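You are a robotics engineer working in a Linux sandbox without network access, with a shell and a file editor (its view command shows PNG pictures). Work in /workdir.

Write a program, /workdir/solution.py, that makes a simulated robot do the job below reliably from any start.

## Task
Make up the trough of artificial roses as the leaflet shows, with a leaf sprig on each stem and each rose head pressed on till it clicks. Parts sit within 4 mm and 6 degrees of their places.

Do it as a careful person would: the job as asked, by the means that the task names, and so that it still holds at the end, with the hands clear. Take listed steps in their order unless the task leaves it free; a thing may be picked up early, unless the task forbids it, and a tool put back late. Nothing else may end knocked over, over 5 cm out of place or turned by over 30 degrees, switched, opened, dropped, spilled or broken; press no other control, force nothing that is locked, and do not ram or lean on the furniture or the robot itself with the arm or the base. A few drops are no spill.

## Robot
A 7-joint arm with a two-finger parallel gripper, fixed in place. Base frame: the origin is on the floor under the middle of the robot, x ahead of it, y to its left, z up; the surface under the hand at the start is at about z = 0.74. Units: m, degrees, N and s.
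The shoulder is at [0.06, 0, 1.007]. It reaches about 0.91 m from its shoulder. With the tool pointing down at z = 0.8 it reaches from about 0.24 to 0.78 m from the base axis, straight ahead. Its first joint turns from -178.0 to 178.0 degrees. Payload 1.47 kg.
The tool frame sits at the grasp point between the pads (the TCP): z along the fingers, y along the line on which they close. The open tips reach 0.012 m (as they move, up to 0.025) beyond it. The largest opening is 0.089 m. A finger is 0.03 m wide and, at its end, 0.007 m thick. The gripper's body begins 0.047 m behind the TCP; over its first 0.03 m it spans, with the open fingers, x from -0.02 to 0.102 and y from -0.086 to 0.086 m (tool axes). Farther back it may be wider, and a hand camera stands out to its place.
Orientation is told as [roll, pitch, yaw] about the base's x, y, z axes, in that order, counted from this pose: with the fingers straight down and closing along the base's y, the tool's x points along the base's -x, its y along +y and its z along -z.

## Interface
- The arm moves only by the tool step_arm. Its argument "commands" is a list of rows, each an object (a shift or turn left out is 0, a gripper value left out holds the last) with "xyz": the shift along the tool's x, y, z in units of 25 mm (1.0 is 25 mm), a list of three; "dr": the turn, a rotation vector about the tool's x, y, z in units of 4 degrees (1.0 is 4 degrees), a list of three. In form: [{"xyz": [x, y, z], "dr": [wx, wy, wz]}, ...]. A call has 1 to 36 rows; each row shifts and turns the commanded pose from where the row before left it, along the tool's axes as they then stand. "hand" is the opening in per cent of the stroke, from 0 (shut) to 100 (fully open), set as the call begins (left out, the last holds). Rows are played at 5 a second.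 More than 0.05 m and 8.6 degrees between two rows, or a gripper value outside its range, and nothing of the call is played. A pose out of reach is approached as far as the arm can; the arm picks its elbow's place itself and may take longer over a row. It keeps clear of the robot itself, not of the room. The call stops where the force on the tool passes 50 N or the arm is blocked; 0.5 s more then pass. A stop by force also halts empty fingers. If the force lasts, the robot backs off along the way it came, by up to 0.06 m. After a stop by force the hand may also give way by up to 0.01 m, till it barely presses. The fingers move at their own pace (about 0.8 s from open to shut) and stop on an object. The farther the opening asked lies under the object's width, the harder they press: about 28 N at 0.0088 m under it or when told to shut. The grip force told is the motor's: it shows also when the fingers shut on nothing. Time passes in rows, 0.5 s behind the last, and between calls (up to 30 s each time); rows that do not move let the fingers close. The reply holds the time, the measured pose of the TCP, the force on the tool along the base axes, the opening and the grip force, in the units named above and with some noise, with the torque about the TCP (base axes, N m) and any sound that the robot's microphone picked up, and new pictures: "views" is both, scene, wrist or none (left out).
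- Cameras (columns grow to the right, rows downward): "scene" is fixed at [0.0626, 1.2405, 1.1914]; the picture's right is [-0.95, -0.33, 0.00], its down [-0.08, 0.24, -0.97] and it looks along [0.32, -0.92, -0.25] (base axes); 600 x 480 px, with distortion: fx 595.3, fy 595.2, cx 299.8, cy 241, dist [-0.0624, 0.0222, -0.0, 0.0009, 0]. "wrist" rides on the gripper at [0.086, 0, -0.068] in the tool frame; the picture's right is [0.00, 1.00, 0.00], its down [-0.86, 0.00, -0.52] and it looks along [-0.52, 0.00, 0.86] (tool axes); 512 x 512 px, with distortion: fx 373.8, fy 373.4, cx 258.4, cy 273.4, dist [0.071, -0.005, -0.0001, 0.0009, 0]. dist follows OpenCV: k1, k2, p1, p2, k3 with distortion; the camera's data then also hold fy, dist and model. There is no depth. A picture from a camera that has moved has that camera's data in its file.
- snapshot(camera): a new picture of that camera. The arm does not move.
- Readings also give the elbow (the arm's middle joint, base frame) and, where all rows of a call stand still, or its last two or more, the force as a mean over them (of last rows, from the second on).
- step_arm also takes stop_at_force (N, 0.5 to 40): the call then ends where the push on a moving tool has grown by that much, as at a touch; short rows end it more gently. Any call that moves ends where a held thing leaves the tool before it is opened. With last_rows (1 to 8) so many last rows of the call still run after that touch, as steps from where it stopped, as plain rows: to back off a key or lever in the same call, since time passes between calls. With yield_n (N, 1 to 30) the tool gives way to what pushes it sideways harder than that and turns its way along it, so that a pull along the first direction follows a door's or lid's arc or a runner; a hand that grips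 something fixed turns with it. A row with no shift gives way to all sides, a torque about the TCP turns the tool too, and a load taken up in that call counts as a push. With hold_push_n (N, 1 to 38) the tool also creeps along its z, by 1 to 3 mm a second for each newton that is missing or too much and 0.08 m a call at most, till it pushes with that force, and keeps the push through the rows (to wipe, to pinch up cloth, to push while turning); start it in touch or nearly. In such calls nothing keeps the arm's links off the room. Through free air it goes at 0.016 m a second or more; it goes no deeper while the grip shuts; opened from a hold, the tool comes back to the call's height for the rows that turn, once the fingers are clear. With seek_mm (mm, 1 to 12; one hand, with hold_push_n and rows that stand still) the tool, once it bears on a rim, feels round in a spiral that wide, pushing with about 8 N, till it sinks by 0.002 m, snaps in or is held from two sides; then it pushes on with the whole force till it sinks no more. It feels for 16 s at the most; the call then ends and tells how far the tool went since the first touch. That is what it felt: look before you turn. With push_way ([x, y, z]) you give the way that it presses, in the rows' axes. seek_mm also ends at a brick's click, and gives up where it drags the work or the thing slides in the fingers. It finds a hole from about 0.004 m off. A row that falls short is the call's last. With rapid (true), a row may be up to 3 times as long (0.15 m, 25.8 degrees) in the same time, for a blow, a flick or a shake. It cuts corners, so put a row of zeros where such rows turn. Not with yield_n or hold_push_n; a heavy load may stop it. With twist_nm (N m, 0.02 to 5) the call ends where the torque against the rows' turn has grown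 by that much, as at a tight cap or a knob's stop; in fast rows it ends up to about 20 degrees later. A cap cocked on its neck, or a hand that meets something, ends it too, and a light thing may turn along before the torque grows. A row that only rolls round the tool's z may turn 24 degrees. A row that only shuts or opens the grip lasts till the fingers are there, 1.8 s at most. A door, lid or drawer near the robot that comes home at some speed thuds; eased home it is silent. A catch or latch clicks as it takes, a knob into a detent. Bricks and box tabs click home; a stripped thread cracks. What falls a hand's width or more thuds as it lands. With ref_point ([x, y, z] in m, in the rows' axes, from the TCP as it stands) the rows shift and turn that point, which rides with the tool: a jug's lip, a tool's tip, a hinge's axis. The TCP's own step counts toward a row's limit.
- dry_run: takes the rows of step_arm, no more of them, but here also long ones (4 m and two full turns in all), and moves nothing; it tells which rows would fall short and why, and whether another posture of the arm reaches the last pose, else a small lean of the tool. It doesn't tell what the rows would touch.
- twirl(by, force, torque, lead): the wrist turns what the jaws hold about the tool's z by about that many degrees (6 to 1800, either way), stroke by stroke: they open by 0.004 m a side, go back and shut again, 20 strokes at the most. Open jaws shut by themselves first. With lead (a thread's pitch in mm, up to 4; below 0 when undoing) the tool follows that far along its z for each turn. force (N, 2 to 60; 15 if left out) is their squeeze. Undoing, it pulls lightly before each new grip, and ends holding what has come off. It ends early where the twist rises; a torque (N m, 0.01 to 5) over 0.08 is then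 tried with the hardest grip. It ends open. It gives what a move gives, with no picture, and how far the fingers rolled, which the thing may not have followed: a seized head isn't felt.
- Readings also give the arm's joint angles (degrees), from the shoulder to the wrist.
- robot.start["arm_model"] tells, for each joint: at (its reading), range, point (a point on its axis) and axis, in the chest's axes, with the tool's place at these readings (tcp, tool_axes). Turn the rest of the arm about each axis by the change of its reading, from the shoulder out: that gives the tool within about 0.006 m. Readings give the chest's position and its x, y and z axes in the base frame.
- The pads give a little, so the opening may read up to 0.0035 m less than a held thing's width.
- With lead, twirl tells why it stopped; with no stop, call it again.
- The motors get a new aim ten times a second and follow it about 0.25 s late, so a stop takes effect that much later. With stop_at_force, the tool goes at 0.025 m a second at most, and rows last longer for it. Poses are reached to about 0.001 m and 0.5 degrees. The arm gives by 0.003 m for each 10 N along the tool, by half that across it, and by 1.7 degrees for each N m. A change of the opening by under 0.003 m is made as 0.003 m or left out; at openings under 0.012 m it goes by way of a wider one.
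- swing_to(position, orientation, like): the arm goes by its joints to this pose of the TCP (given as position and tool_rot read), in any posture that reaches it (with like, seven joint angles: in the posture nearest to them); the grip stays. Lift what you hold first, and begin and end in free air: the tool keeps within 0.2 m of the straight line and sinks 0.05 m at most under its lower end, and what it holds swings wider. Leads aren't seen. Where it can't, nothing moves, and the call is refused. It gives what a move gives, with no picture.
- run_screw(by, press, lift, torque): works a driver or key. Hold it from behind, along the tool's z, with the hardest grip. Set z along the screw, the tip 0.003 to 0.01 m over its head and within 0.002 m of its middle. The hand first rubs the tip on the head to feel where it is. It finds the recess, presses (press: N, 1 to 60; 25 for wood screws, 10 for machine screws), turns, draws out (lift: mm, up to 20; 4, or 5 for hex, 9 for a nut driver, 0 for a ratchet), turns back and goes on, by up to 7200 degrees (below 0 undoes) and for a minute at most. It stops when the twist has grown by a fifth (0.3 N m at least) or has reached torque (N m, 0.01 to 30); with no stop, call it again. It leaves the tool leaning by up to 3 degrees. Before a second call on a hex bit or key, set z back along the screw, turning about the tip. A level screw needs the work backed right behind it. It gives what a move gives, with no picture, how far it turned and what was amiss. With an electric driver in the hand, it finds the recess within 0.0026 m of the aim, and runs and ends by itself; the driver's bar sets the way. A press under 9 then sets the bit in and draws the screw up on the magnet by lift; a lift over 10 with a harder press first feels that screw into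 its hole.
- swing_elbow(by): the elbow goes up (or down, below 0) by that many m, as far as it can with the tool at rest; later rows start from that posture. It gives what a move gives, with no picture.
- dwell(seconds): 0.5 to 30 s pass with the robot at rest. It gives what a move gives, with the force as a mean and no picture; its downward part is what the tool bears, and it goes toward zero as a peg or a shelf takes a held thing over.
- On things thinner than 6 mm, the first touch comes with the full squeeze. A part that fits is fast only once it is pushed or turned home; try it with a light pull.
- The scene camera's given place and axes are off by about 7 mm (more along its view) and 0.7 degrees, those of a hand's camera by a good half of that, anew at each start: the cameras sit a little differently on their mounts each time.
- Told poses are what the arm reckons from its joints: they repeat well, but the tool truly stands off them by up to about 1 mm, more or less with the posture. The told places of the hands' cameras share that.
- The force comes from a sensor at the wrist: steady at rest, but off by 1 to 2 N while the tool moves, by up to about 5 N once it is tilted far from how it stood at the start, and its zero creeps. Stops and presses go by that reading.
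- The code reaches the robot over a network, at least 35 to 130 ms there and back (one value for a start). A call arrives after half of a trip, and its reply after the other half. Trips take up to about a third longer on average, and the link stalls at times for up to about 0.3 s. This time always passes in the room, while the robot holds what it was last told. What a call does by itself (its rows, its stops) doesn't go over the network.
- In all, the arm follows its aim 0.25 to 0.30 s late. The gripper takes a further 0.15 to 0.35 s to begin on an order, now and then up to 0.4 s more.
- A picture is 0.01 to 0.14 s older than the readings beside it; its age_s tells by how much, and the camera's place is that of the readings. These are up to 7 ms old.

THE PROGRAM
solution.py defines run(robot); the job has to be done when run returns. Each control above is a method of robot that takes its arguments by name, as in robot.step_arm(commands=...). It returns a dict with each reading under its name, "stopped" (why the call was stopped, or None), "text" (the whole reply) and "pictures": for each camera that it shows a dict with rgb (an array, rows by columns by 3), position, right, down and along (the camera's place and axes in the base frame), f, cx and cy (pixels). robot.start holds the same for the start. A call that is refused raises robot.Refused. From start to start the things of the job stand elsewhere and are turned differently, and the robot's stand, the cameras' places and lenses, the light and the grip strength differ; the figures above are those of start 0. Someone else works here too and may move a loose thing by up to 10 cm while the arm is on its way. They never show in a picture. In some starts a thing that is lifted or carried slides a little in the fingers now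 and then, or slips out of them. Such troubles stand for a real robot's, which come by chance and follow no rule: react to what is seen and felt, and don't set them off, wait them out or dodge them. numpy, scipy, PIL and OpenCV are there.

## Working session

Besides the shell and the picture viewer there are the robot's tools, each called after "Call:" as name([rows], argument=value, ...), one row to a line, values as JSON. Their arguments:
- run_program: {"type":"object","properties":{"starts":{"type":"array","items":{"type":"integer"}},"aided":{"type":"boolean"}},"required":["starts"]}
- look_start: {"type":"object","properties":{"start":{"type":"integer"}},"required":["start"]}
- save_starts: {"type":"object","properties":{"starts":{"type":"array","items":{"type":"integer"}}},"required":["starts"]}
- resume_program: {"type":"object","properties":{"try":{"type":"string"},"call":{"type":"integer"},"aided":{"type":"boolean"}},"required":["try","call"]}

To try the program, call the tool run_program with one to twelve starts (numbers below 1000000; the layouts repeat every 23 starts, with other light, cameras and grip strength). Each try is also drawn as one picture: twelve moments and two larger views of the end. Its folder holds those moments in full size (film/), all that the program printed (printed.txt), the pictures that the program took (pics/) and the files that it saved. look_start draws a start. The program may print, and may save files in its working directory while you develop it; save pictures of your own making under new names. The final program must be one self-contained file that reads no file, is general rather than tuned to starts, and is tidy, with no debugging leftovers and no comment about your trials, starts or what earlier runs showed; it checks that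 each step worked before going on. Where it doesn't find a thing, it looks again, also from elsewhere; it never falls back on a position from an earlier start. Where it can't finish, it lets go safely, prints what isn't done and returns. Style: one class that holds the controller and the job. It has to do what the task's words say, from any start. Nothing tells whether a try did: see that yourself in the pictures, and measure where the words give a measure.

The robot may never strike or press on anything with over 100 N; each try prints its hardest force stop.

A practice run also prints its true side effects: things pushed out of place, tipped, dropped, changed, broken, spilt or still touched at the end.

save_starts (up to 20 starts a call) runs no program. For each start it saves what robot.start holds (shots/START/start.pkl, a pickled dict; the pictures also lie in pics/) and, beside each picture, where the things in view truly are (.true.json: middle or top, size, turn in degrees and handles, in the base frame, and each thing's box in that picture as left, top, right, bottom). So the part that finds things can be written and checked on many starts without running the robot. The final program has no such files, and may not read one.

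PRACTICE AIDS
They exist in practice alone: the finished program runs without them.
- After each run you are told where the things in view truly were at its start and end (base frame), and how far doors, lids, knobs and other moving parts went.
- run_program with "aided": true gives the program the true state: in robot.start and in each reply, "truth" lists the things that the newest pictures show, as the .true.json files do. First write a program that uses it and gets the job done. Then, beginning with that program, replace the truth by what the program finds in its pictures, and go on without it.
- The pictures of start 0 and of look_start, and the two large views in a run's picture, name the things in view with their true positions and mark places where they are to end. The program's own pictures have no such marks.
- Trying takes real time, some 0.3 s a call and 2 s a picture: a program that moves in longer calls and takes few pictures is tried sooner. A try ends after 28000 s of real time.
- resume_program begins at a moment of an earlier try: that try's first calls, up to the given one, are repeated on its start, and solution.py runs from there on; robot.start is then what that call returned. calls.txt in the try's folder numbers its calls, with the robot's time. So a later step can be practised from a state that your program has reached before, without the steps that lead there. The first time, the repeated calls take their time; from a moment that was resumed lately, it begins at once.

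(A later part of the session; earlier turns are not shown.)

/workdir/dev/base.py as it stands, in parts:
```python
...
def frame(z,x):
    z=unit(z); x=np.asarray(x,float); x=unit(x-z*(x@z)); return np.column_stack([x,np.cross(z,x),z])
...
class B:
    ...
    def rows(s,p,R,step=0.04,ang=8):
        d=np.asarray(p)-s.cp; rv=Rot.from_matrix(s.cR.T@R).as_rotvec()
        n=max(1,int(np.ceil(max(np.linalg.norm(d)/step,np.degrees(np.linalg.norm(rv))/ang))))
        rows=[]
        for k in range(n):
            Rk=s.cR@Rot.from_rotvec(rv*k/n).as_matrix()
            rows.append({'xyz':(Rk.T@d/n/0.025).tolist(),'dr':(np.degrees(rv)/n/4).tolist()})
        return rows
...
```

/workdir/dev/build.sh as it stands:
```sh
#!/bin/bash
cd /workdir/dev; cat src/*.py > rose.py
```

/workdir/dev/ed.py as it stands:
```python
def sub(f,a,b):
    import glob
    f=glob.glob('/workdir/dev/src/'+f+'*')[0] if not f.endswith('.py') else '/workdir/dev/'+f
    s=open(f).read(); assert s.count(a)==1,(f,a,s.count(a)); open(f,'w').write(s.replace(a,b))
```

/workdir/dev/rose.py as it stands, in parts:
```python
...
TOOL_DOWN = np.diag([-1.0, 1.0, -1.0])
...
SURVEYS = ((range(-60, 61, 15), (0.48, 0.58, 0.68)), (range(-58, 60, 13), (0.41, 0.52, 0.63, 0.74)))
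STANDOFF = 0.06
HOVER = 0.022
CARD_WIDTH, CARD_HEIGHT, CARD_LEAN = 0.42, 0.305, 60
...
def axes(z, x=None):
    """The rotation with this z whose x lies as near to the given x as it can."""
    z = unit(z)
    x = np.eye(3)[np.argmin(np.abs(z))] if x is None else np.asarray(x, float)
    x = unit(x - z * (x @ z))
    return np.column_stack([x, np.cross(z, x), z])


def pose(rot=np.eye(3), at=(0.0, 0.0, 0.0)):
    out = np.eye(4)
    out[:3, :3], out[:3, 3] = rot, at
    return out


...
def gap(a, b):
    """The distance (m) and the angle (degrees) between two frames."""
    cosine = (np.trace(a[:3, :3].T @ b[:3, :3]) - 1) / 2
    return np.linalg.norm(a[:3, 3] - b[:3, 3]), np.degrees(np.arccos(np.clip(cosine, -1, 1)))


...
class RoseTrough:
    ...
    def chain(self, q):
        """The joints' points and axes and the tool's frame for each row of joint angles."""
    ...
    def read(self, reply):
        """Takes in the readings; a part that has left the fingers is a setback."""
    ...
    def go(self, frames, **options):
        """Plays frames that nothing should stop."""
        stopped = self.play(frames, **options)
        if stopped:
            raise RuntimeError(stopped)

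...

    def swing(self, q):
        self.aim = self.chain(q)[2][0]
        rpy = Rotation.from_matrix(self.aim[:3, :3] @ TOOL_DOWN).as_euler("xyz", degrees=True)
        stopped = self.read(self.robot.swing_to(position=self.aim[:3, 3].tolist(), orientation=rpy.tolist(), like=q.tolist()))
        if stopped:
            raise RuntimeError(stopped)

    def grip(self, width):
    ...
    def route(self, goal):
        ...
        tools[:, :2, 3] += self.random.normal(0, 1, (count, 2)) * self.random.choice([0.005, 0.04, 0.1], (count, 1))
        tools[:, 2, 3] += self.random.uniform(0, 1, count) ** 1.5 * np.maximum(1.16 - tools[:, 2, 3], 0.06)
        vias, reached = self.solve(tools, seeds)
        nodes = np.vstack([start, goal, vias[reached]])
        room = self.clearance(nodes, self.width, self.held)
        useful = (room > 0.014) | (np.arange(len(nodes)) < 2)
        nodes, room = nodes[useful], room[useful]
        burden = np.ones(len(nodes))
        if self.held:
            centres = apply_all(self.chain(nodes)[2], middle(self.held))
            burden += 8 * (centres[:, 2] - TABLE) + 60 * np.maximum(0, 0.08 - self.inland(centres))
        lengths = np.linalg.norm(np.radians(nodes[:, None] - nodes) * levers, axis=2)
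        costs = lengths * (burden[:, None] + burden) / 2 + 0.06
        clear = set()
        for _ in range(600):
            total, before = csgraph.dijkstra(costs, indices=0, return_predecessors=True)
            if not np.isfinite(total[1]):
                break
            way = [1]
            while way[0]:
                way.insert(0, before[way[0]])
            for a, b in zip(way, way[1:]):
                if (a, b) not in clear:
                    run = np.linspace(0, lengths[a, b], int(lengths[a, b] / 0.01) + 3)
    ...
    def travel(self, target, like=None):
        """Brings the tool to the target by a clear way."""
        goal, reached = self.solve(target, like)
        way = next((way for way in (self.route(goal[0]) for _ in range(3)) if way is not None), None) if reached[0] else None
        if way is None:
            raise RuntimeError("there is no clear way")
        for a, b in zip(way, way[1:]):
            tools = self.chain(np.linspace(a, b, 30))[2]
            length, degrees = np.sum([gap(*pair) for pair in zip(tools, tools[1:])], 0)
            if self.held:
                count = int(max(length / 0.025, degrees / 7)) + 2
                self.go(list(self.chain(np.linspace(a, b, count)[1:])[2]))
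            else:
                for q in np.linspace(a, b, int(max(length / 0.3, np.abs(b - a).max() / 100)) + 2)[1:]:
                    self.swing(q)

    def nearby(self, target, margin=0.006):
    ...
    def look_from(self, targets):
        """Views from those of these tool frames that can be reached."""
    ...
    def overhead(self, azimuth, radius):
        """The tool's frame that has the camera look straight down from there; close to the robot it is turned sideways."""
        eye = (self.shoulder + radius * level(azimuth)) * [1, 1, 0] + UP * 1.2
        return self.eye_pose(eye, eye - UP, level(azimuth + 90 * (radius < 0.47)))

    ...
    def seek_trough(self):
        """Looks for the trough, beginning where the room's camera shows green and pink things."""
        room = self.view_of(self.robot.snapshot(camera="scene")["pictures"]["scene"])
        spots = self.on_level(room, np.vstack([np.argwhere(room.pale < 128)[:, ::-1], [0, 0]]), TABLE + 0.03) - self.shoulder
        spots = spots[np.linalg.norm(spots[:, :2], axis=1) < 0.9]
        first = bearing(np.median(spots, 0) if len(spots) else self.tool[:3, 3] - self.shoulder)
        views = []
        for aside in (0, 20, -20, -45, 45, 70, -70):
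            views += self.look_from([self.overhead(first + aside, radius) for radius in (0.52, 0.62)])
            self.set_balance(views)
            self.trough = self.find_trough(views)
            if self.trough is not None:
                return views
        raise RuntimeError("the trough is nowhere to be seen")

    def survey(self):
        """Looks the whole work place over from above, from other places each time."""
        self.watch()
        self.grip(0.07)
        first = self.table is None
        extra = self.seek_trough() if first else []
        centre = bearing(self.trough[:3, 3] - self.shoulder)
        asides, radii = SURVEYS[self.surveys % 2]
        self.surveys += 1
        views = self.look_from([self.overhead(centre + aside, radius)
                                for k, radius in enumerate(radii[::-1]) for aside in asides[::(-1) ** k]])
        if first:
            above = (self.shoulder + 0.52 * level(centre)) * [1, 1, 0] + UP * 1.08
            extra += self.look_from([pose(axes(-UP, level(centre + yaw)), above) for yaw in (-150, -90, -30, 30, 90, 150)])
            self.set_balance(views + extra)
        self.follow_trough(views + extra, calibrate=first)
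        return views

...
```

View /workdir/runs/017_start14/film.png

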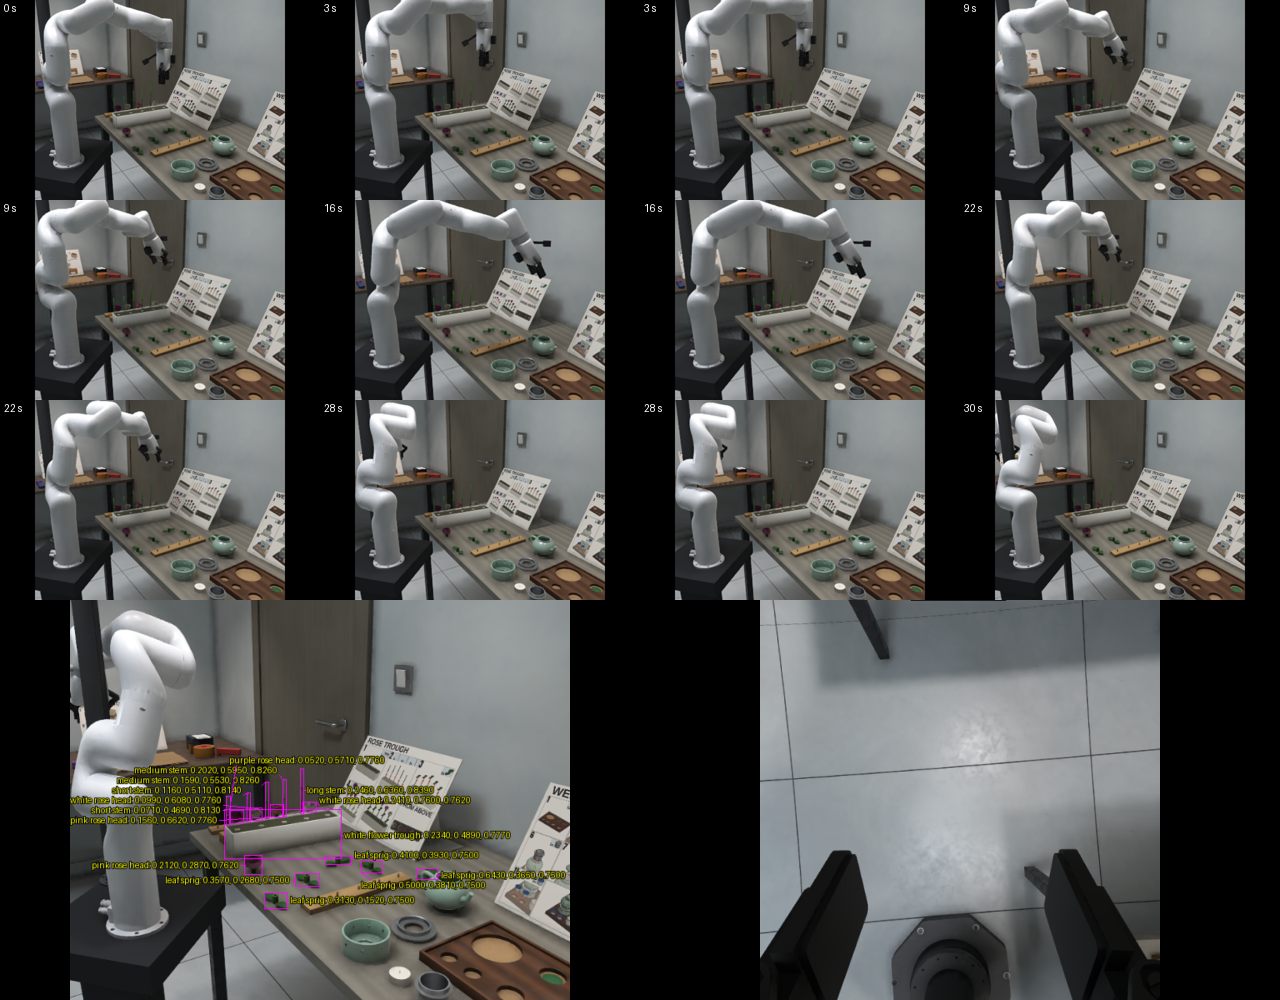

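```bash
cd /workdir/dev; python3 - <<'E'
from ed import sub
sub('75','''        views = self.look_from([self.overhead(centre + aside, radius)
                                for k, radius in enumerate(radii[::-1]) for aside in asides[::(-1) ** k]])''','''        views = self.look_from([self.overhead(centre + aside, radius) for k, radius in enumerate(radii[::-1])
                                for aside in asides[::(-1) ** k] if abs(centre + aside) < WIDEST_BEARING])''')
sub('75','''            views += self.look_from([self.overhead(first + aside, radius) for radius in (0.52, 0.62)])''','''            azimuth = np.clip(first + aside, -WIDEST_BEARING, WIDEST_BEARING)
            views += self.look_from([self.overhead(azimuth, radius) for radius in (0.52, 0.62)])''')
sub('00','STANDOFF = 0.06\n','WIDEST_BEARING = 112\nSTANDOFF = 0.06\n')
sub('20','''    def swing(self, q):
        self.aim = self.chain(q)[2][0]
        rpy = Rotation.from_matrix(self.aim[:3, :3] @ TOOL_DOWN).as_euler("xyz", degrees=True)
        stopped = self.read(self.robot.swing_to(position=self.aim[:3, 3].tolist(), orientation=rpy.tolist(), like=q.tolist()))
        if stopped:
            raise RuntimeError(stopped)
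''','''    def trace(self, a, b):
        """Leads the tool, row by row, along the way it takes between these joint angles."""
        tools = self.chain(np.linspace(a, b, 30))[2]
        length, degrees = np.sum([gap(*pair) for pair in zip(tools, tools[1:])], 0)
        self.go(list(self.chain(np.linspace(a, b, int(max(length / 0.025, degrees / 7)) + 2)[1:])[2]))

    def swing(self, a, b):
        """Goes by the joints from the one posture to the other, or else by rows."""
        target = self.chain(b)[2][0]
        rpy = Rotation.from_matrix(target[:3, :3] @ TOOL_DOWN).as_euler("xyz", degrees=True)
        try:
            reply = self.robot.swing_to(position=target[:3, 3].tolist(), orientation=rpy.tolist(), like=b.tolist())
        except self.robot.Refused:
            self.trace(a, b)
            return
        self.aim = target
        if self.read(reply):
            raise RuntimeError(reply["stopped"])
''')
sub('70','''            tools = self.chain(np.linspace(a, b, 30))[2]
            length, degrees = np.sum([gap(*pair) for pair in zip(tools, tools[1:])], 0)
            if self.held:
                count = int(max(length / 0.025, degrees / 7)) + 2
                self.go(list(self.chain(np.linspace(a, b, count)[1:])[2]))
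            else:
                for q in np.linspace(a, b, int(max(length / 0.3, np.abs(b - a).max() / 100)) + 2)[1:]:
                    self.swing(q)
''','''            if self.held:
                self.trace(a, b)
            else:
                length = np.linalg.norm(np.diff(self.chain(np.linspace(a, b, 30))[2][:, :3, 3], axis=0), axis=1).sum()
                stops = np.linspace(a, b, int(max(length / 0.3, np.abs(b - a).max() / 100)) + 2)
                for leg in zip(stops, stops[1:]):
                    self.swing(*leg)
''')
s=open('harness.py').read().replace("s.trace","s.tr").replace("'trace'","'tr'"); open('harness.py','w').write(s)
E
./build.sh; grep -n "MEND" -B12 -A14 ../runs/016_start17/log.txt | cut -c1-170
```

```text
57-318 491s CHECK True leaf sprig 0 b0.92 off [-0.8 -1.6 1.5] err[-0.2 0.4 1.3] tilt0.4/1 yaw0.1 yawoff -0.6
58-318 491s PLAN leaf sprig socket 4 [ 0.375 -0.043  0.75 ] cost 2.8 theta 0 1s
59-328 503s  examine 4 leaf sprig b0.99 err[-0.1 0.6 0.9] tilt0.6/0 yaw-0.4
60-331 509s  atgrasp b1.00 [0.6 -0.3 0.7] err[0.5 0.3 1.6] tilt0.6/0 yaw-0.4
61-334 514s  held b0.94 w13.6 shift [1.4 0.2 -0.3] 2.0deg err[1.2 0.2 -1.0] tilt1.0/0 yaw-1.1
62-343 523s  stem 4 b1.00 err[-0.5 0.9 0.5] tilt0.2/0
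63-343 523s  held b0.93 w13.6 shift [0.9 0.2 -0.9] 0.7deg err[1.5 0.6 -2.2] tilt0.6/1 yaw-1.5
64-345 525s  held b0.90 w13.6 shift [0.3 0.1 -0.3] 0.4deg err[2.1 0.8 -2.1] tilt0.4/1 yaw-1.4
65-347 533s     step_arm stopped in row 29: the force on the tool changed by as much as was ask [1.0, -1.1, 0.9]
66-347 533s  slide short 2.5 F [ 1.  -1.1  0.9]
67-348 533s  held b0.85 w13.6 shift [-0.2 0.1 1.9] 1.4deg err[1.4 0.9 -0.6] tilt0.0/1 yaw-0.1
68-358 543s CHECK True leaf sprig 4 b0.92 off [-0.3 0.4 1.0] err[0.1 0.0 1.0] tilt0.5/0 yaw0.4 yawoff -13.3
69:358 543s MEND leaf sprig 4
70-367 551s  examine 4 leaf sprig b0.91 err[0.1 -0.1 1.2] tilt0.6/0 yaw0.4
71-371 561s     step_arm stopped in row 5: the force on the tool changed by as much as was aske [0.1, -0.5, 0.8]
72-371 561s  slide short 1.1 F [ 0.1 -0.5  0.8]
73-372 561s  held b0.74 w13.6 shift [0.6 0.0 1.5] 0.4deg err[0.6 0.3 0.4] tilt0.8/0 yaw0.1
74-382 571s CHECK True leaf sprig 4 b0.93 off [0.1 0.8 1.6] err[0.4 0.7 1.6] tilt0.4/0 yaw-0.3 yawoff 0.1
75-382 571s PLAN leaf sprig socket 1 [0.365 0.217 0.751] cost 2.8 theta 0 1s
76-392 582s  examine 4 leaf sprig b0.99 err[0.0 0.5 1.3] tilt0.9/0 yaw-0.2
77-395 588s  atgrasp b0.99 [0.5 -0.2 0.5] err[0.5 0.3 1.8] tilt0.8/0 yaw-0.1
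78-398 592s  held b0.98 w13.6 shift [0.9 0.5 -1.0] 0.7deg err[1.2 -0.5 -1.7] tilt0.9/1 yaw-0.9
79-407 603s  stem 4 b1.00 err[0.2 0.8 -0.1] tilt0.3/0
80-407 603s  held b0.97 w13.6 shift [0.4 0.4 -0.3] 0.8deg err[1.5 1.1 -2.4] tilt0.2/1 yaw-0.7
81-409 605s  held b0.95 w13.6 shift [0.4 0.1 -0.2] 0.6deg err[2.5 0.2 -2.9] tilt0.7/1 yaw0.3
82-412 614s     step_arm stopped in row 29: the force on the tool changed by as much as was ask [-0.2, -0.3, 1.0]
83-412 614s  slide short 2.9 F [-0.2 -0.3  1. ]
```

```bash
cd /workdir/runs; grep -h "slide short" -B1 016_start{8,11,17}/log.txt | grep -E 'slide short ([0-9][0-9]|[7-9]\.)' -B1 | cut -c1-130 | head -40; grep -h TINT 016*/log.txt | awk '{print $4,$5}' | sort | tr '\n' ' '; grep -h "press" 016*/log.txt | cut -c1-200 | head -6
```

```text
307 545s     step_arm stopped in row 7: the force on the tool changed by as much as was aske [0.1, -0.1, 0.9]
307 545s  slide short 60.4 F [ 0.1 -0.1  0.9]
--
352 607s     step_arm stopped in row 8: the force on the tool changed by as much as was aske [-0.2, 0.0, 0.7]
352 607s  slide short 59.7 F [-0.2  0.   0.7]
--
396 664s     step_arm stopped in row 7: the force on the tool changed by as much as was aske [0.4, -0.1, 1.1]
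396 664s  slide short 59.9 F [ 0.4 -0.1  1.1]
--
441 723s     step_arm stopped in row 9: the force on the tool changed by as much as was aske [0.3, 0.1, 0.6]
441 723s  slide short 58.9 F [0.3 0.1 0.6]
--
486 784s     step_arm stopped in row 7: the force on the tool changed by as much as was aske [0.2, -0.1, 0.4]
486 784s  slide short 60.5 F [ 0.2 -0.1  0.4]
--
106 285s     step_arm stopped in row 12: the force on the tool changed by as much as was ask [-0.5, 0.3, 0.0]
106 285s  slide short 33.8 F [-0.5  0.3  0. ]
--
111 292s     step_arm stopped in row 11: the force on the tool changed by as much as was ask [-0.2, -0.1, 0.5]
111 292s  slide short 35.0 F [-0.2 -0.1  0.5]
--
193 400s     step_arm stopped in row 12: the force on the tool changed by as much as was ask [-0.6, -0.4, 0.5]
193 400s  slide short 34.5 F [-0.6 -0.4  0.5]
--
197 405s     step_arm stopped in row 10: the force on the tool changed by as much as was ask [-0.5, 0.1, 0.6]
197 405s  slide short 35.3 F [-0.5  0.1  0.6]
--
445 748s     step_arm stopped in row 6: the force on the tool changed by as much as was aske [-0.2, -0.2, 0.5]
445 748s  slide short 61.3 F [-0.2 -0.2  0.5]
--
453 662s     step_arm stopped in row 7: the force on the tool changed by as much as was aske [-0.4, -0.4, 0.9]
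453 662s  slide short 60.5 F [-0.4 -0.4  0.9]
--
498 719s     step_arm stopped in row 7: the force on the tool changed by as much as was aske [-0.6, 0.1, 0.8]
498 719s  slide short 60.4 F [-0.6  0.1  0.8]
pink 0.46 pink 0.50 pink 0.52 pink 0.53 pink 0.54 pink 0.57 purple 0.83 purple 0.89 purple 0.90 543 872s  press True [1.0 0.0 1.5] F [-0.2 -0.3 17. ] 44.0/2 43.8/5 43.7/6 43.7/7 43.6/9 43.6/10 43.5/12 43.4/14 43.6/15 43.5/16 42.6/17
594 936s  press True [1.0 0.1 4.2] F [-0.4 -0.3 17. ] 52.3/2 52.1/3 52.0/6 51.9/7 51.9/8 51.8/9 51.7/12 51.6/12 51.5/14 51.4/15 51.1/17 50.3/17
646 1001s  press True [0.6 1.2 0.9] F [-1.2  0.6 16. ] 69.1/2 68.9/4 68.7/6 68.6/7 68.5/9 68.6/10 68.5/11 68.4/13 68.3/15 68.2/16 67.3/16
696 1062s  press True [0.3 -0.7 0.9] F [-0.9 -0.5 18. ] 76.4/2 76.3/5 76.3/6 76.2/7 76.2/9 76.1/10 76.0/12 75.9/14 75.8/15 75.7/16 74.7/18
749 1128s  press True [1.0 -0.3 0.6] F [-1.1 -0.1 16.9] 94.0/2 93.8/4 93.7/6 93.8/8 93.7/9 93.6/10 93.6/11 93.2/14 93.2/15 93.2/16 92.5/17
556 792s  press True [1.3 -0.5 0.9] F [-0.4 -1.3 17.7] 44.0/3 43.7/5 43.6/7 43.5/8 43.4/9 43.2/11 43.1/12 43.0/14 42.8/16 42.7/17 41.9/18
```

```bash
cd /workdir/dev; cat > t_held.py <<'E'
import re,glob,sys,numpy as np
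vec=lambda s:np.array(list(map(float,s.split())))
for kind in ('stem','sprig','head'):
  print(kind,'gripped err | last-before-slide err (tool xyz) | stem err')
  for f in sorted(sum((glob.glob(f'/workdir/runs/{r}_start*/log.txt') for r in sys.argv[1:]),[])):
    G,L,M=[],[],[];cur=None
    for l in open(f):
        if 'PLAN' in l: cur=dict(ok=kind in l,g=None,last=None,done=False); th=l.split('theta')[1].split()[0]
        m=re.search(r'held .*shift \[(.*?)\].*err\[(.*?)\]',l)
        if m and cur and cur['ok'] and not cur['done']:
            cur['last']=vec(m[2])
            if cur['g'] is None: cur['g']=vec(m[2])-vec(m[1])
        if 'slide short' in l and cur and cur['ok'] and not cur['done'] and cur['g'] is not None:
            cur['done']=True; G.append(cur['g']); L.append(cur['last']); M.append(float(l.split('short')[1].split()[0])>7)
    if G: print(' ',f.split('/')[3],'g x',np.array(G)[:,0].round(1),'y',np.mean(G,0)[1].round(1),'| last x',np.array(L)[:,0].round(1),'y',np.mean(L,0)[1].round(1),'miss',np.int8(M))
E
python3 t_held.py 015 016
```

```text
stem gripped err | last-before-slide err (tool xyz) | stem err
  015_start1 g x [-0.4  9.8  6.6  0.3  5.6] y -0.8 | last x [-0.2  0.2 -0.1 -0.4 -0.1] y -0.2 miss [0 0 0 0 0]
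  015_start10 g x [ 5.2  4.8 -1.7  5.   2.5] y -0.4 | last x [-0.4 -0.4 -1.2 -0.8 -0. ] y -0.1 miss [0 0 0 0 0]
  015_start2 g x [7.4 7.3 6.5 7.6 3.7] y -0.2 | last x [-0.8 -0.3 -0.4 -0.6  0.4] y -0.4 miss [0 0 0 0 0]
  015_start20 g x [6.  6.6 7.4 6.9 6.9] y -0.3 | last x [-0.9 -0.6 -1.5 -0.8 -0.4] y -0.4 miss [1 1 1 0 0]
  016_start11 g x [2.3 1.  1.7 3.4 1.9] y -0.3 | last x [ 0.1 -0.5 -0.4 -0.4 -1.6] y 0.0 miss [1 0 1 0 0]
  016_start17 g x [ 0.7  0.3  0.1 -0.1 -0.8] y -0.3 | last x [-0.1 -0.1 -1.  -0.4 -0. ] y 0.2 miss [0 0 0 0 0]
  016_start8 g x [-0.1 -0.5 -0.2 -0.6  1.4] y -0.0 | last x [ 0.8 -0.   0.1 -0.4 -0.4] y 0.3 miss [0 0 0 0 0]
sprig gripped err | last-before-slide err (tool xyz) | stem err
  015_start1 g x [ 0.7  0.5 -0.3 -0.4 -0.6] y -0.1 | last x [1.9 2.3 0.5 1.1 0.9] y 0.1 miss [1 0 1 1 1]
  015_start10 g x [-0.4 -0.6 -0.2  0.3 -0.7] y -0.2 | last x [2.1 1.8 1.6 2.  1.1] y 0.5 miss [1 0 1 1 1]
  015_start2 g x [ 1.   0.4 -0.2  1.5  0.4] y -0.3 | last x [1.7 1.9 1.8 1.  0.4] y 0.2 miss [0 0 0 0 0]
  015_start20 g x [0.9 0.3 0.4 0.2 1.1] y -0.4 | last x [0.3 1.1 0.5 0.9 0.9] y -0.1 miss [0 0 0 0 0]
  016_start11 g x [0.8 1.1 1.4 0.2 1.3] y 0.2 | last x [ 0.4  1.3  1.2  1.7 -0.3] y 0.1 miss [0 0 0 1 0]
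  016_start17 g x [-0.2 -0.2  0.3 -0.2  0.6] y -0.4 | last x [1.3 2.1 2.5 2.7 1.7] y 0.5 miss [0 0 0 1 1]
  016_start8 g x [ 0.  -0.7 -0.7 -0.9 -0.6] y -0.0 | last x [2.1 2.3 2.1 0.9 2.1] y 0.4 miss [1 1 1 1 1]
head gripped err | last-before-slide err (tool xyz) | stem err
  015_start1 g x [ 1.3  1.6 -0.3  1.4 -0.3] y -0.2 | last x [0.4 1.5 0.9 1.8 0.4] y -0.3 miss [0 0 0 0 0]
  015_start10 g x [0.6 0.3 0.7 0.7 0.2] y -0.2 | last x [ 0.7  0.7  1.   0.4 -0.1] y -0.7 miss [0 0 0 0 0]
  015_start2 g x [1.2 0.8 0.5 0.7 1.2] y -0.3 | last x [1.1 1.5 0.5 1.2 1.4] y -0.1 miss [1 0 0 0 0]
  015_start20 g x [1.3 0.4 1.  1.3 1. ] y -0.1 | last x [ 1.3 -0.5  0.6  1.7  1.2] y -0.4 miss [1 0 0 0 0]
  016_start11 g x [1.9 2.  1.9 1.6 1.2] y -0.2 | last x [1.5 3.7 0.8 1.1 0.3] y 0.0 miss [0 0 0 0 0]
  016_start17 g x [ 0.8  0.7  1.   0.7 -0.2] y -0.1 | last x [ 0.5  0.8  0.5  1.  -0.1] y 0.2 miss [0 0 0 0 0]
  016_start8 g x [ 0.5  1.8  0.4  0.  -0.2] y -0.1 | last x [-0.7  1.2 -0.1  0.1  0.1] y 0.3 miss [0 0 0 0 0]
```

```bash
cd /workdir/dev; python3 - <<'E'
from ed import sub
sub('80','''        anchor = held.last_seen if held.kind == "sprig" else held.gripped
''','''        anchor = pose(axes(held.gripped[:3, 2], held.frame[:3, 0]), held.gripped[:3, 3])
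''')
sub('80','''            held.last_seen, held.borne = best.frame, best.borne
''','''            held.borne = best.borne
''')
sub('80','first_seen=None, last_seen=frame, misses=0','first_seen=None, misses=0')
sub('00','"sprig": ((0.0012, 0.0003, 0.002,','"sprig": ((0.0003, 0.0003, 0.002,')
E
./build.sh; cat ../solution.py
```

```text
import sys
sys.path.insert(0,'/workdir/dev')
from harness import run
```

Call:
run_program(starts=[0,3,4,5,12,13,14,15], aided=true)

```text
start 0: the program ran to its end; ended at 979 s after 879 calls; force stops 0; side effects: none; picture: runs/018_start0/film.png
truly, at the start (base frame, m): white flower trough middle [0.558, 0.047, 0.777], turned -88.0 degrees; short stem middle [0.479, 0.288, 0.814], turned -87.0 degrees; leaf sprig middle [0.473, -0.054, 0.75], turned -87.0 degrees; medium stem middle [0.54, 0.291, 0.826], turned -87.0 degrees; leaf sprig middle [0.383, -0.044, 0.75], turned -45.0 degrees; long stem middle [0.66, 0.298, 0.839], turned -87.0 degrees; leaf sprig middle [0.361, -0.127, 0.75], turned 16.0 degrees; medium stem middle [0.599, 0.294, 0.826], turned -87.0 degrees; leaf sprig middle [0.395, -0.253, 0.75], turned -142.0 degrees; short stem middle [0.418, 0.285, 0.813], turned -87.0 degrees; white rose head middle [0.379, 0.088, 0.762], turned 45.0 degrees; pink rose head middle [0.344, 0.17, 0.762], turned -109.0 degrees; purple rose head middle [0.699, 0.395, 0.762], turned -5.0 degrees; pink rose head middle [0.473, 0.166, 0.762], turned -176.0 degrees; white rose head middle [0.335, 0.394, 0.762], turned 80.0 degrees; leaf peg board middle [0.484, -0.193, 0.752], turned -85.0 degrees
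truly, at the end (base frame, m): white flower trough middle [0.558, 0.047, 0.777], turned -88.0 degrees; short stem middle [0.562, -0.093, 0.841], turned -129.0 degrees; leaf sprig middle [0.56, 0.046, 0.911], turned 1.0 degrees; medium stem middle [0.56, -0.023, 0.854], turned -113.0 degrees; leaf sprig middle [0.554, 0.186, 0.861], turned 2.0 degrees; long stem middle [0.559, 0.046, 0.867], turned -89.0 degrees; leaf sprig middle [0.562, -0.093, 0.861], turned -1.0 degrees; medium stem middle [0.556, 0.117, 0.854], turned -100.0 degrees; leaf sprig middle [0.561, -0.023, 0.886], turned -179.0 degrees; short stem middle [0.554, 0.187, 0.841], turned -100.0 degrees; leaf sprig middle [0.556, 0.117, 0.886], turned -179.0 degrees; white rose head middle [0.554, 0.187, 0.919], turned 47.0 degrees; pink rose head middle [0.56, -0.023, 0.944], turned -152.0 degrees; purple rose head middle [0.56, 0.045, 0.969], turned -29.0 degrees; pink rose head middle [0.556, 0.117, 0.944], turned 110.0 degrees; white rose head middle [0.562, -0.093, 0.919], turned 6.0 degrees
the trough is made up

start 3: the program ran to its end; ended at 1025 s after 919 calls; force stops 0; side effects: none; picture: runs/018_start3/film.png
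truly, at the start (base frame, m): white flower trough middle [0.5, 0.182, 0.777], turned 150.0 degrees; short stem middle [0.372, 0.35, 0.814], turned -44.0 degrees; leaf sprig middle [0.625, 0.001, 0.754], turned 27.0 degrees; medium stem middle [0.414, 0.393, 0.826], turned -44.0 degrees; leaf sprig middle [0.821, 0.008, 0.75], turned -2.0 degrees; long stem middle [0.497, 0.48, 0.839], turned -44.0 degrees; leaf sprig middle [0.751, 0.145, 0.763], turned 124.0 degrees; medium stem middle [0.455, 0.437, 0.826], turned -44.0 degrees; leaf sprig middle [0.728, 0.287, 0.75], turned 145.0 degrees; short stem middle [0.329, 0.306, 0.813], turned -44.0 degrees; leaf sprig middle [0.643, 0.22, 0.75], turned 136.0 degrees; white rose head middle [0.574, 0.283, 0.762], turned 106.0 degrees; pink rose head middle [0.202, 0.346, 0.762], turned 175.0 degrees; purple rose head middle [0.414, 0.501, 0.776], turned 62.0 degrees; pink rose head middle [0.621, 0.383, 0.762], turned -11.0 degrees; white rose head middle [0.493, 0.585, 0.762], turned -3.0 degrees
truly, at the end (base frame, m): white flower trough middle [0.5, 0.182, 0.777], turned 150.0 degrees; short stem middle [0.621, 0.111, 0.841], turned -74.0 degrees; leaf sprig middle [0.56, 0.146, 0.886], turned 61.0 degrees; medium stem middle [0.561, 0.146, 0.854], turned -74.0 degrees; leaf sprig middle [0.5, 0.181, 0.911], turned 61.0 degrees; long stem middle [0.5, 0.182, 0.866], turned -74.0 degrees; leaf sprig middle [0.621, 0.112, 0.861], turned 60.0 degrees; medium stem middle [0.439, 0.217, 0.854], turned -59.0 degrees; leaf sprig middle [0.439, 0.217, 0.886], turned -121.0 degrees; short stem middle [0.379, 0.252, 0.841], turned -58.0 degrees; leaf sprig middle [0.38, 0.252, 0.861], turned -121.0 degrees; white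 rose head middle [0.621, 0.111, 0.919], turned 91.0 degrees; pink rose head middle [0.561, 0.146, 0.944], turned 130.0 degrees; purple rose head middle [0.501, 0.181, 0.969], turned 32.0 degrees; pink rose head middle [0.44, 0.217, 0.944], turned -10.0 degrees; white rose head middle [0.38, 0.252, 0.919], turned -17.0 degrees
setback: the short stem has moved away from the fingers
setback: the medium stem has moved away from the fingers
the trough is made up

start 4: the program ran to its end; ended at 842 s after 763 calls; force stops 0; side effects: none; picture: runs/018_start4/film.png
truly, at the start (base frame, m): white flower trough middle [0.565, 0.137, 0.777], turned -89.0 degrees; short stem middle [0.535, 0.379, 0.814], turned -99.0 degrees; leaf sprig middle [0.376, -0.065, 0.75], turned 16.0 degrees; medium stem middle [0.595, 0.369, 0.826], turned -99.0 degrees; leaf sprig middle [0.453, -0.031, 0.752], turned -77.0 degrees; long stem middle [0.713, 0.349, 0.839], turned -99.0 degrees; leaf sprig middle [0.655, 0.004, 0.75], turned 115.0 degrees; medium stem middle [0.654, 0.359, 0.826], turned -99.0 degrees; leaf sprig middle [0.643, -0.097, 0.764], turned -32.0 degrees; short stem middle [0.475, 0.39, 0.813], turned -99.0 degrees; leaf sprig middle [0.442, 0.102, 0.75], turned 94.0 degrees; white rose head middle [0.723, 0.46, 0.762], turned 122.0 degrees; pink rose head middle [0.359, 0.509, 0.762], turned 55.0 degrees; purple rose head middle [0.505, 0.476, 0.776], turned -163.0 degrees; pink rose head middle [0.67, 0.209, 0.762], turned 148.0 degrees; white rose head middle [0.38, 0.2, 0.762], turned -59.0 degrees
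truly, at the end (base frame, m): white flower trough middle [0.566, 0.137, 0.777], turned -89.0 degrees; short stem middle [0.568, -0.003, 0.841], turned -145.0 degrees; leaf sprig middle [0.566, 0.068, 0.886], turned -1.0 degrees; medium stem middle [0.564, 0.207, 0.854], turned -97.0 degrees; leaf sprig middle [0.564, 0.207, 0.886], turned 0.0 degrees; long stem middle [0.565, 0.137, 0.866], turned -114.0 degrees; leaf sprig middle [0.563, 0.276, 0.861], turned -179.0 degrees; medium stem middle [0.566, 0.067, 0.854], turned -143.0 degrees; leaf sprig middle [0.565, 0.136, 0.911], turned 2.0 degrees; short stem middle [0.563, 0.277, 0.841], turned -112.0 degrees; leaf sprig middle [0.567, -0.003, 0.861], turned -1.0 degrees; white rose head middle [0.567, -0.003, 0.919], turned 93.0 degrees; pink rose head middle [0.564, 0.207, 0.944], turned 12.0 degrees; purple rose head middle [0.565, 0.136, 0.969], turned 168.0 degrees; pink rose head middle [0.566, 0.067, 0.944], turned 135.0 degrees; white rose head middle [0.563, 0.276, 0.919], turned -58.0 degrees
the trough is made up

start 5: the program ran to its end; ended at 861 s after 784 calls; force stops 0; side effects: none; picture: runs/018_start5/film.png
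truly, at the start (base frame, m): white flower trough middle [0.33, 0.408, 0.777], turned -45.0 degrees; short stem middle [0.145, 0.527, 0.814], turned -43.0 degrees; leaf sprig middle [0.269, 0.313, 0.75], turned 116.0 degrees; medium stem middle [0.186, 0.571, 0.826], turned -43.0 degrees; leaf sprig middle [0.36, 0.206, 0.75], turned 12.0 degrees; long stem middle [0.269, 0.658, 0.839], turned -43.0 degrees; leaf sprig middle [0.506, 0.327, 0.753], turned -42.0 degrees; medium stem middle [0.227, 0.615, 0.826], turned -43.0 degrees; leaf sprig middle [0.444, 0.501, 0.75], turned -50.0 degrees; short stem middle [0.102, 0.482, 0.813], turned -43.0 degrees; leaf sprig middle [0.378, 0.093, 0.75], turned 113.0 degrees; white rose head middle [0.347, 0.609, 0.762], turned -134.0 degrees; pink rose head middle [0.133, 0.417, 0.762], turned -153.0 degrees; purple rose head middle [0.054, 0.566, 0.776], turned -115.0 degrees; pink rose head middle [0.181, 0.734, 0.762], turned -127.0 degrees; white rose head middle [0.12, 0.632, 0.776], turned 112.0 degrees
truly, at the end (base frame, m): white flower trough middle [0.33, 0.408, 0.777], turned -45.0 degrees; short stem middle [0.231, 0.508, 0.841], turned -57.0 degrees; leaf sprig middle [0.281, 0.458, 0.886], turned 45.0 degrees; medium stem middle [0.281, 0.458, 0.854], turned -58.0 degrees; leaf sprig middle [0.429, 0.309, 0.861], turned 45.0 degrees; long stem middle [0.33, 0.408, 0.866], turned -58.0 degrees; leaf sprig middle [0.33, 0.409, 0.911], turned 45.0 degrees; medium stem middle [0.38, 0.359, 0.854], turned -72.0 degrees; leaf sprig middle [0.38, 0.358, 0.886], turned 46.0 degrees; short stem middle [0.429, 0.309, 0.841], turned -89.0 degrees; leaf sprig middle [0.232, 0.508, 0.861], turned -133.0 degrees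; white rose head middle [0.429, 0.309, 0.919], turned -164.0 degrees; pink rose head middle [0.281, 0.458, 0.944], turned -167.0 degrees; purple rose head middle [0.331, 0.408, 0.969], turned -145.0 degrees; pink rose head middle [0.38, 0.359, 0.944], turned -173.0 degrees; white rose head middle [0.232, 0.508, 0.919], turned 96.0 degrees
the trough is made up

start 12: the program ran to its end; ended at 817 s after 746 calls; force stops 0; side effects: none; picture: runs/018_start12/film.png
truly, at the start (base frame, m): white flower trough middle [0.274, 0.508, 0.777], turned -45.0 degrees; short stem middle [0.131, 0.657, 0.814], turned -46.0 degrees; leaf sprig middle [0.254, 0.364, 0.75], turned 108.0 degrees; medium stem middle [0.175, 0.698, 0.826], turned -46.0 degrees; leaf sprig middle [0.353, 0.213, 0.751], turned 38.0 degrees; long stem middle [0.262, 0.781, 0.839], turned -46.0 degrees; leaf sprig middle [0.107, 0.366, 0.75], turned -63.0 degrees; medium stem middle [0.218, 0.739, 0.826], turned -46.0 degrees; leaf sprig middle [0.485, 0.3, 0.754], turned 125.0 degrees; short stem middle [0.086, 0.615, 0.813], turned -46.0 degrees; leaf sprig middle [0.418, 0.508, 0.75], turned 44.0 degrees; white rose head middle [0.262, 0.687, 0.762], turned -141.0 degrees; pink rose head middle [0.079, 0.461, 0.762], turned -176.0 degrees; purple rose head middle [0.148, 0.424, 0.762], turned -109.0 degrees; pink rose head middle [0.104, 0.786, 0.762], turned -138.0 degrees; white rose head middle [-0.016, 0.676, 0.776], turned 169.0 degrees
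truly, at the end (base frame, m): white flower trough middle [0.274, 0.508, 0.777], turned -45.0 degrees; short stem middle [0.175, 0.607, 0.841], turned -46.0 degrees; leaf sprig middle [0.225, 0.557, 0.886], turned 45.0 degrees; medium stem middle [0.324, 0.458, 0.854], turned -61.0 degrees; leaf sprig middle [0.276, 0.506, 0.911], turned 45.0 degrees; long stem middle [0.276, 0.507, 0.867], turned -62.0 degrees; leaf sprig middle [0.323, 0.458, 0.886], turned -136.0 degrees; medium stem middle [0.225, 0.557, 0.854], turned -47.0 degrees; leaf sprig middle [0.176, 0.606, 0.861], turned -135.0 degrees; short stem middle [0.373, 0.408, 0.842], turned -74.0 degrees; leaf sprig middle [0.373, 0.407, 0.861], turned 46.0 degrees; white rose head middle [0.373, 0.406, 0.919], turned -171.0 degrees; pink rose head middle [0.324, 0.458, 0.944], turned 155.0 degrees; purple rose head middle [0.277, 0.506, 0.969], turned -123.0 degrees; pink rose head middle [0.225, 0.557, 0.944], turned -152.0 degrees; white rose head middle [0.176, 0.606, 0.919], turned 154.0 degrees
the trough is made up

start 13: the program ran to its end; ended at 968 s after 836 calls; force stops 0; side effects: none; picture: runs/018_start13/film.png
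truly, at the start (base frame, m): white flower trough middle [0.349, 0.458, 0.777], turned 155.0 degrees; short stem middle [0.156, 0.558, 0.814], turned -45.0 degrees; leaf sprig middle [0.511, 0.127, 0.75], turned -118.0 degrees; medium stem middle [0.199, 0.6, 0.826], turned -45.0 degrees; leaf sprig middle [0.356, 0.203, 0.75], turned -54.0 degrees; long stem middle [0.284, 0.685, 0.839], turned -45.0 degrees; leaf sprig middle [0.61, 0.381, 0.764], turned 107.0 degrees; medium stem middle [0.241, 0.643, 0.826], turned -45.0 degrees; leaf sprig middle [0.273, 0.308, 0.75], turned -29.0 degrees; short stem middle [0.112, 0.515, 0.813], turned -45.0 degrees; leaf sprig middle [0.556, 0.249, 0.752], turned -136.0 degrees; white rose head middle [0.382, 0.629, 0.762], turned -26.0 degrees; pink rose head middle [0.045, 0.609, 0.762], turned -165.0 degrees; purple rose head middle [0.13, 0.657, 0.776], turned 29.0 degrees; pink rose head middle [0.27, 0.791, 0.776], turned 20.0 degrees; white rose head middle [0.179, 0.722, 0.776], turned 20.0 degrees
truly, at the end (base frame, m): white flower trough middle [0.349, 0.458, 0.777], turned 155.0 degrees; short stem middle [0.222, 0.517, 0.841], turned -55.0 degrees; leaf sprig middle [0.222, 0.517, 0.861], turned -117.0 degrees; medium stem middle [0.285, 0.487, 0.854], turned -54.0 degrees; leaf sprig middle [0.475, 0.399, 0.861], turned -117.0 degrees; long stem middle [0.348, 0.458, 0.866], turned -54.0 degrees; leaf sprig middle [0.412, 0.428, 0.886], turned 64.0 degrees; medium stem middle [0.412, 0.428, 0.854], turned -70.0 degrees; leaf sprig middle [0.286, 0.487, 0.886], turned 65.0 degrees; leaf sprig middle [0.348, 0.459, 0.911], turned -116.0 degrees; white rose head middle [0.222, 0.517, 0.919], turned -21.0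 degrees; pink rose head middle [0.286, 0.487, 0.944], turned 170.0 degrees; purple rose head middle [0.348, 0.458, 0.969], turned 4.0 degrees; pink rose head middle [0.412, 0.428, 0.944], turned 10.0 degrees; white rose head middle [0.475, 0.398, 0.919], turned 9.0 degrees; leaf peg board middle [0.586, 0.329, 0.752], turned -43.0 degrees
setback: the leaf sprig has moved away from the fingers
the trough is made up

start 14: the program ran to its end; ended at 2179 s after 1886 calls; force stops 0; side effects: none; picture: runs/018_start14/film.png
truly, at the start (base frame, m): white flower trough middle [0.234, 0.489, 0.777], turned 39.0 degrees; short stem middle [0.116, 0.511, 0.814], turned -46.0 degrees; leaf sprig middle [0.41, 0.393, 0.75], turned 47.0 degrees; medium stem middle [0.159, 0.553, 0.826], turned -46.0 degrees; leaf sprig middle [0.357, 0.268, 0.75], turned -34.0 degrees; long stem middle [0.246, 0.636, 0.839], turned -46.0 degrees; leaf sprig middle [0.643, 0.365, 0.75], turned -123.0 degrees; medium stem middle [0.202, 0.595, 0.826], turned -46.0 degrees; leaf sprig middle [0.313, 0.152, 0.75], turned 140.0 degrees; short stem middle [0.071, 0.469, 0.813], turned -46.0 degrees; leaf sprig middle [0.5, 0.381, 0.75], turned -45.0 degrees; white rose head middle [0.241, 0.76, 0.762], turned -65.0 degrees; pink rose head middle [0.212, 0.287, 0.762], turned -48.0 degrees; purple rose head middle [0.052, 0.571, 0.776], turned 29.0 degrees; pink rose head middle [0.156, 0.662, 0.776], turned 41.0 degrees; white rose head middle [0.099, 0.608, 0.776], turned 109.0 degrees
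truly, at the end (base frame, m): white flower trough middle [0.234, 0.489, 0.777], turned 39.0 degrees; short stem middle [0.343, 0.577, 0.841], turned 19.0 degrees; leaf sprig middle [0.288, 0.532, 0.886], turned 129.0 degrees; medium stem middle [0.288, 0.533, 0.854], turned -52.0 degrees; leaf sprig middle [0.342, 0.577, 0.861], turned -55.0 degrees; long stem middle [0.234, 0.488, 0.866], turned -52.0 degrees; leaf sprig middle [0.126, 0.4, 0.861], turned -51.0 degrees; medium stem middle [0.18, 0.444, 0.854], turned -51.0 degrees; leaf sprig middle [0.234, 0.488, 0.911], turned -50.0 degrees; short stem middle [0.126, 0.4, 0.841], turned -51.0 degrees; leaf sprig middle [0.18, 0.444, 0.886], turned -51.0 degrees; white rose head middle [0.126, 0.4, 0.919], turned -55.0 degrees; pink rose head middle [0.18, 0.444, 0.944], turned -36.0 degrees; purple rose head middle [0.235, 0.488, 0.969], turned 8.0 degrees; pink rose head middle [0.289, 0.533, 0.944], turned 21.0 degrees; white rose head middle [0.527, 0.506, 0.756], turned -158.0 degrees
setback: the trough is no longer where it was
setback: the leaf sprig has moved away from the fingers
setback: the fingers did not close on the white head
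setback: the fingers did not close on the white head
setback: the fingers did not close on the white head
setback: the fingers did not close on the white head
setback: the fingers did not close on the white head
setback: the fingers did not close on the white head
setback: the fingers did not close on the white head
setback: the fingers did not close on the white head
setback: the fingers did not close on the white head
setback: the fingers did not close on the white head
setback: the fingers did not close on the white head
setback: the fingers did not close on the white head
setback: the fingers did not close on the white head
setback: the fingers did not close on the white head
not done: the white head at socket 5

start 15: the program ran to its end; ended at 827 s after 770 calls; force stops 0; side effects: none; picture: runs/018_start15/film.png
truly, at the start (base frame, m): white flower trough middle [0.355, 0.412, 0.777], turned -40.0 degrees; short stem middle [0.142, 0.536, 0.814], turned -44.0 degrees; leaf sprig middle [0.625, 0.31, 0.75], turned 46.0 degrees; medium stem middle [0.184, 0.579, 0.826], turned -44.0 degrees; leaf sprig middle [0.414, 0.069, 0.75], turned 127.0 degrees; long stem middle [0.268, 0.666, 0.839], turned -44.0 degrees; leaf sprig middle [0.535, 0.247, 0.764], turned 45.0 degrees; medium stem middle [0.226, 0.623, 0.826], turned -44.0 degrees; leaf sprig middle [0.491, 0.441, 0.75], turned 128.0 degrees; short stem middle [0.098, 0.492, 0.813], turned -44.0 degrees; leaf sprig middle [0.292, 0.258, 0.75], turned 178.0 degrees; white rose head middle [0.152, 0.662, 0.776], turned -48.0 degrees; pink rose head middle [0.001, 0.508, 0.762], turned 146.0 degrees; purple rose head middle [0.204, 0.415, 0.762], turned 57.0 degrees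; pink rose head middle [0.31, 0.595, 0.762], turned 149.0 degrees; white rose head middle [0.143, 0.375, 0.762], turned 34.0 degrees
truly, at the end (base frame, m): white flower trough middle [0.355, 0.412, 0.777], turned -40.0 degrees; short stem middle [0.248, 0.502, 0.841], turned -54.0 degrees; leaf sprig middle [0.356, 0.413, 0.911], turned 48.0 degrees; medium stem middle [0.41, 0.368, 0.854], turned -68.0 degrees; leaf sprig middle [0.463, 0.322, 0.861], turned -127.0 degrees; long stem middle [0.356, 0.413, 0.866], turned -60.0 degrees; leaf sprig middle [0.411, 0.368, 0.886], turned 48.0 degrees; medium stem middle [0.302, 0.457, 0.854], turned -36.0 degrees; leaf sprig middle [0.302, 0.457, 0.886], turned -128.0 degrees; short stem middle [0.463, 0.323, 0.841], turned -98.0 degrees; leaf sprig middle [0.248, 0.502, 0.861], turned -129.0 degrees; white rose head middle [0.463, 0.323, 0.919], turned -86.0 degrees; pink rose head middle [0.302, 0.457, 0.944], turned 107.0 degrees; purple rose head middle [0.356, 0.412, 0.969], turned 3.0 degrees; pink rose head middle [0.411, 0.367, 0.944], turned 124.0 degrees; white rose head middle [0.248, 0.502, 0.919], turned 25.0 degrees
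the trough is made up
```

```bash
cd /workdir/runs; awk '$1>=735 && $1<=795' 018_start14/log.txt | cut -c1-260; echo; awk '$1>=170 && $1<=197' 018_start14/log.txt | cut -c1-150;  awk '$1>=470 && $1<=535' 018_start14/log.txt | cut -c1-150; echo; grep -B3 -A3 "moved away" 018_start{3,13}/log.txt -h | cut -c1-150
```

```text
736 865s  atgrasp b0.79 [-1.6 -1.7 0.3] err[-10.3 -2.7 -18.8] tilt0.3/0
738 867s  held b0.76 w41.2 shift [0.0 0.0 0.0] 0.0deg err[-8.1 -0.9 19.2] tilt0.4/4
740 869s  held b0.69 w41.2 shift [0.2 -0.1 -0.5] 0.0deg err[-8.2 -1.0 18.9] tilt0.4/4
747 877s  stem 3 b0.55 err[-0.3 -1.6 0.4] tilt0.5/0
747 877s  held b0.49 w41.2 shift [1.0 -0.1 10.2] 0.2deg err[-6.5 -0.5 28.5] tilt0.5/4
749 878s  held b0.58 w41.2 shift [-0.6 0.1 0.1] 0.1deg err[-7.8 -0.4 28.6] tilt0.6/4
752 886s  slide short -5.8 F [-0.4 -0.6  0. ]
772 903s  press False [0.2 0.9 -17.6] F [ 0.  -0.1 17.5] 52.7/-0 51.4/0 49.4/-0 47.8/-0 47.1/0 46.2/0 44.6/-0 43.7/-0 42.7/2 42.7/3 42.6/4 42.6/5 42.5/8 42.5/9 42.6/10 42.2/11 42.4/13 42.3/14 42.1/16 42.2/18
774 906s     step_arm  heard: thud [-0.5, -0.5, 0.0]
780 910s CHECK True white head 4 b0.46 off [4.2 -2.6 -10.3] err[-180.1 70.5 152.6] tilt0.1/64 
780 910s MEND white head 4
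789 917s  examine 4 white head b0.49 err[-179.8 70.2 154.1] tilt0.1/64
792 924s PRINT setback: the fingers did not close on the white head  @take<mend<mend<advance<attempt

172 215s CHECK True short stem 0 b0.99 off [-0.4 -0.5 0.9] err[-0.4 -0.9 1.1] tilt0.3/0 
172 215s PLAN short stem socket 4 [0.115 0.51  0.814] cost 0.0 theta 0 0s
181 221s  examine 4 short stem b0.94 err[-0.7 -1.4 -0.4] tilt1.6/2
184 226s  atgrasp b0.94 [0.0 -0.6 0.3] err[-0.7 -2.1 -0.1] tilt1.6/2
187 230s  held b0.92 w5.9 shift [-1.1 0.0 0.0] 0.7deg err[-1.5 0.3 -0.4] tilt2.1/2
196 238s PRINT setback: the trough is no longer where it was  @place<advance<attempt
479 560s  examine 4 leaf sprig b0.96 err[-0.1 -0.4 0.5] tilt0.9/0 yaw0.4
482 566s  atgrasp b0.23 [-3.2 -2.5 -0.0] err[54.7 -14.0 0.4] tilt0.9/0 yaw-0.6
482 566s PRINT setback: the leaf sprig has moved away from the fingers  @take<fetch<advance<attempt
528 610s MAP 21 loose 6 [('white head', [0.09, 0.61, 0.77], 0.73, 0)] cam [2.8 5.9 6.4] trough [233.4 487.9 810.3]

77 73s PLAN short stem socket 0 [0.372 0.349 0.814] cost 0.0 theta 0 0s
87 109s  examine 4 short stem b0.97 err[-0.2 -0.8 -0.3] tilt1.4/2
90 116s  atgrasp b0.36 [-0.6 -0.3 0.3] err[-0.8 -1.2 0.0] tilt1.3/2
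90 116s PRINT setback: the short stem has moved away from the fingers  @take<fetch<advance<attempt
176 188s MAP 40 loose 15 [] cam [-0.5 0.1 2.1] trough [498.8 181.1 810.1]
176 188s PLAN short stem socket 0 [0.372 0.349 0.813] cost 0.0 theta 0 0s
187 231s  examine 4 short stem b0.96 err[-0.1 -0.5 -0.4] tilt1.3/2
--
303 359s PLAN medium stem socket 3 [0.455 0.436 0.826] cost 0.0 theta 0 0s
312 365s  examine 4 medium stem b0.97 err[-0.3 -0.7 0.3] tilt1.6/2
315 370s  atgrasp b0.35 [-0.4 0.0 0.2] err[-0.7 -0.8 0.5] tilt1.6/2
315 370s PRINT setback: the medium stem has moved away from the fingers  @take<fetch<advance<attempt
375 423s  TINT pink 0.40
375 423s  TINT pink 0.46
375 423s MAP 27 loose 12 [] cam [-0.5 0.1 2.1] trough [498.9 181.4 810.4]
--
312 374s PLAN leaf sprig socket 4 [0.356 0.203 0.75 ] cost 2.8 theta 0 1s
322 386s  examine 4 leaf sprig b0.99 err[-0.0 0.4 1.1] tilt0.7/0 yaw0.6
325 392s  atgrasp b0.18 [1.6 0.1 0.0] err[-51.4 -39.4 1.1] tilt0.7/0 yaw-0.4
325 392s PRINT setback: the leaf sprig has moved away from the fingers  @take<fetch<advance<attempt
401 463s MAP 36 loose 9 [] cam [4.9 1.1 -0.3] trough [348.6 458.6 811.1]
401 463s PLAN leaf sprig socket 4 [0.409 0.244 0.751] cost 2.8 theta 0 2s
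411 499s  examine 4 leaf sprig b0.99 err[-0.3 0.9 1.6] tilt0.9/0 yaw-0.4
```

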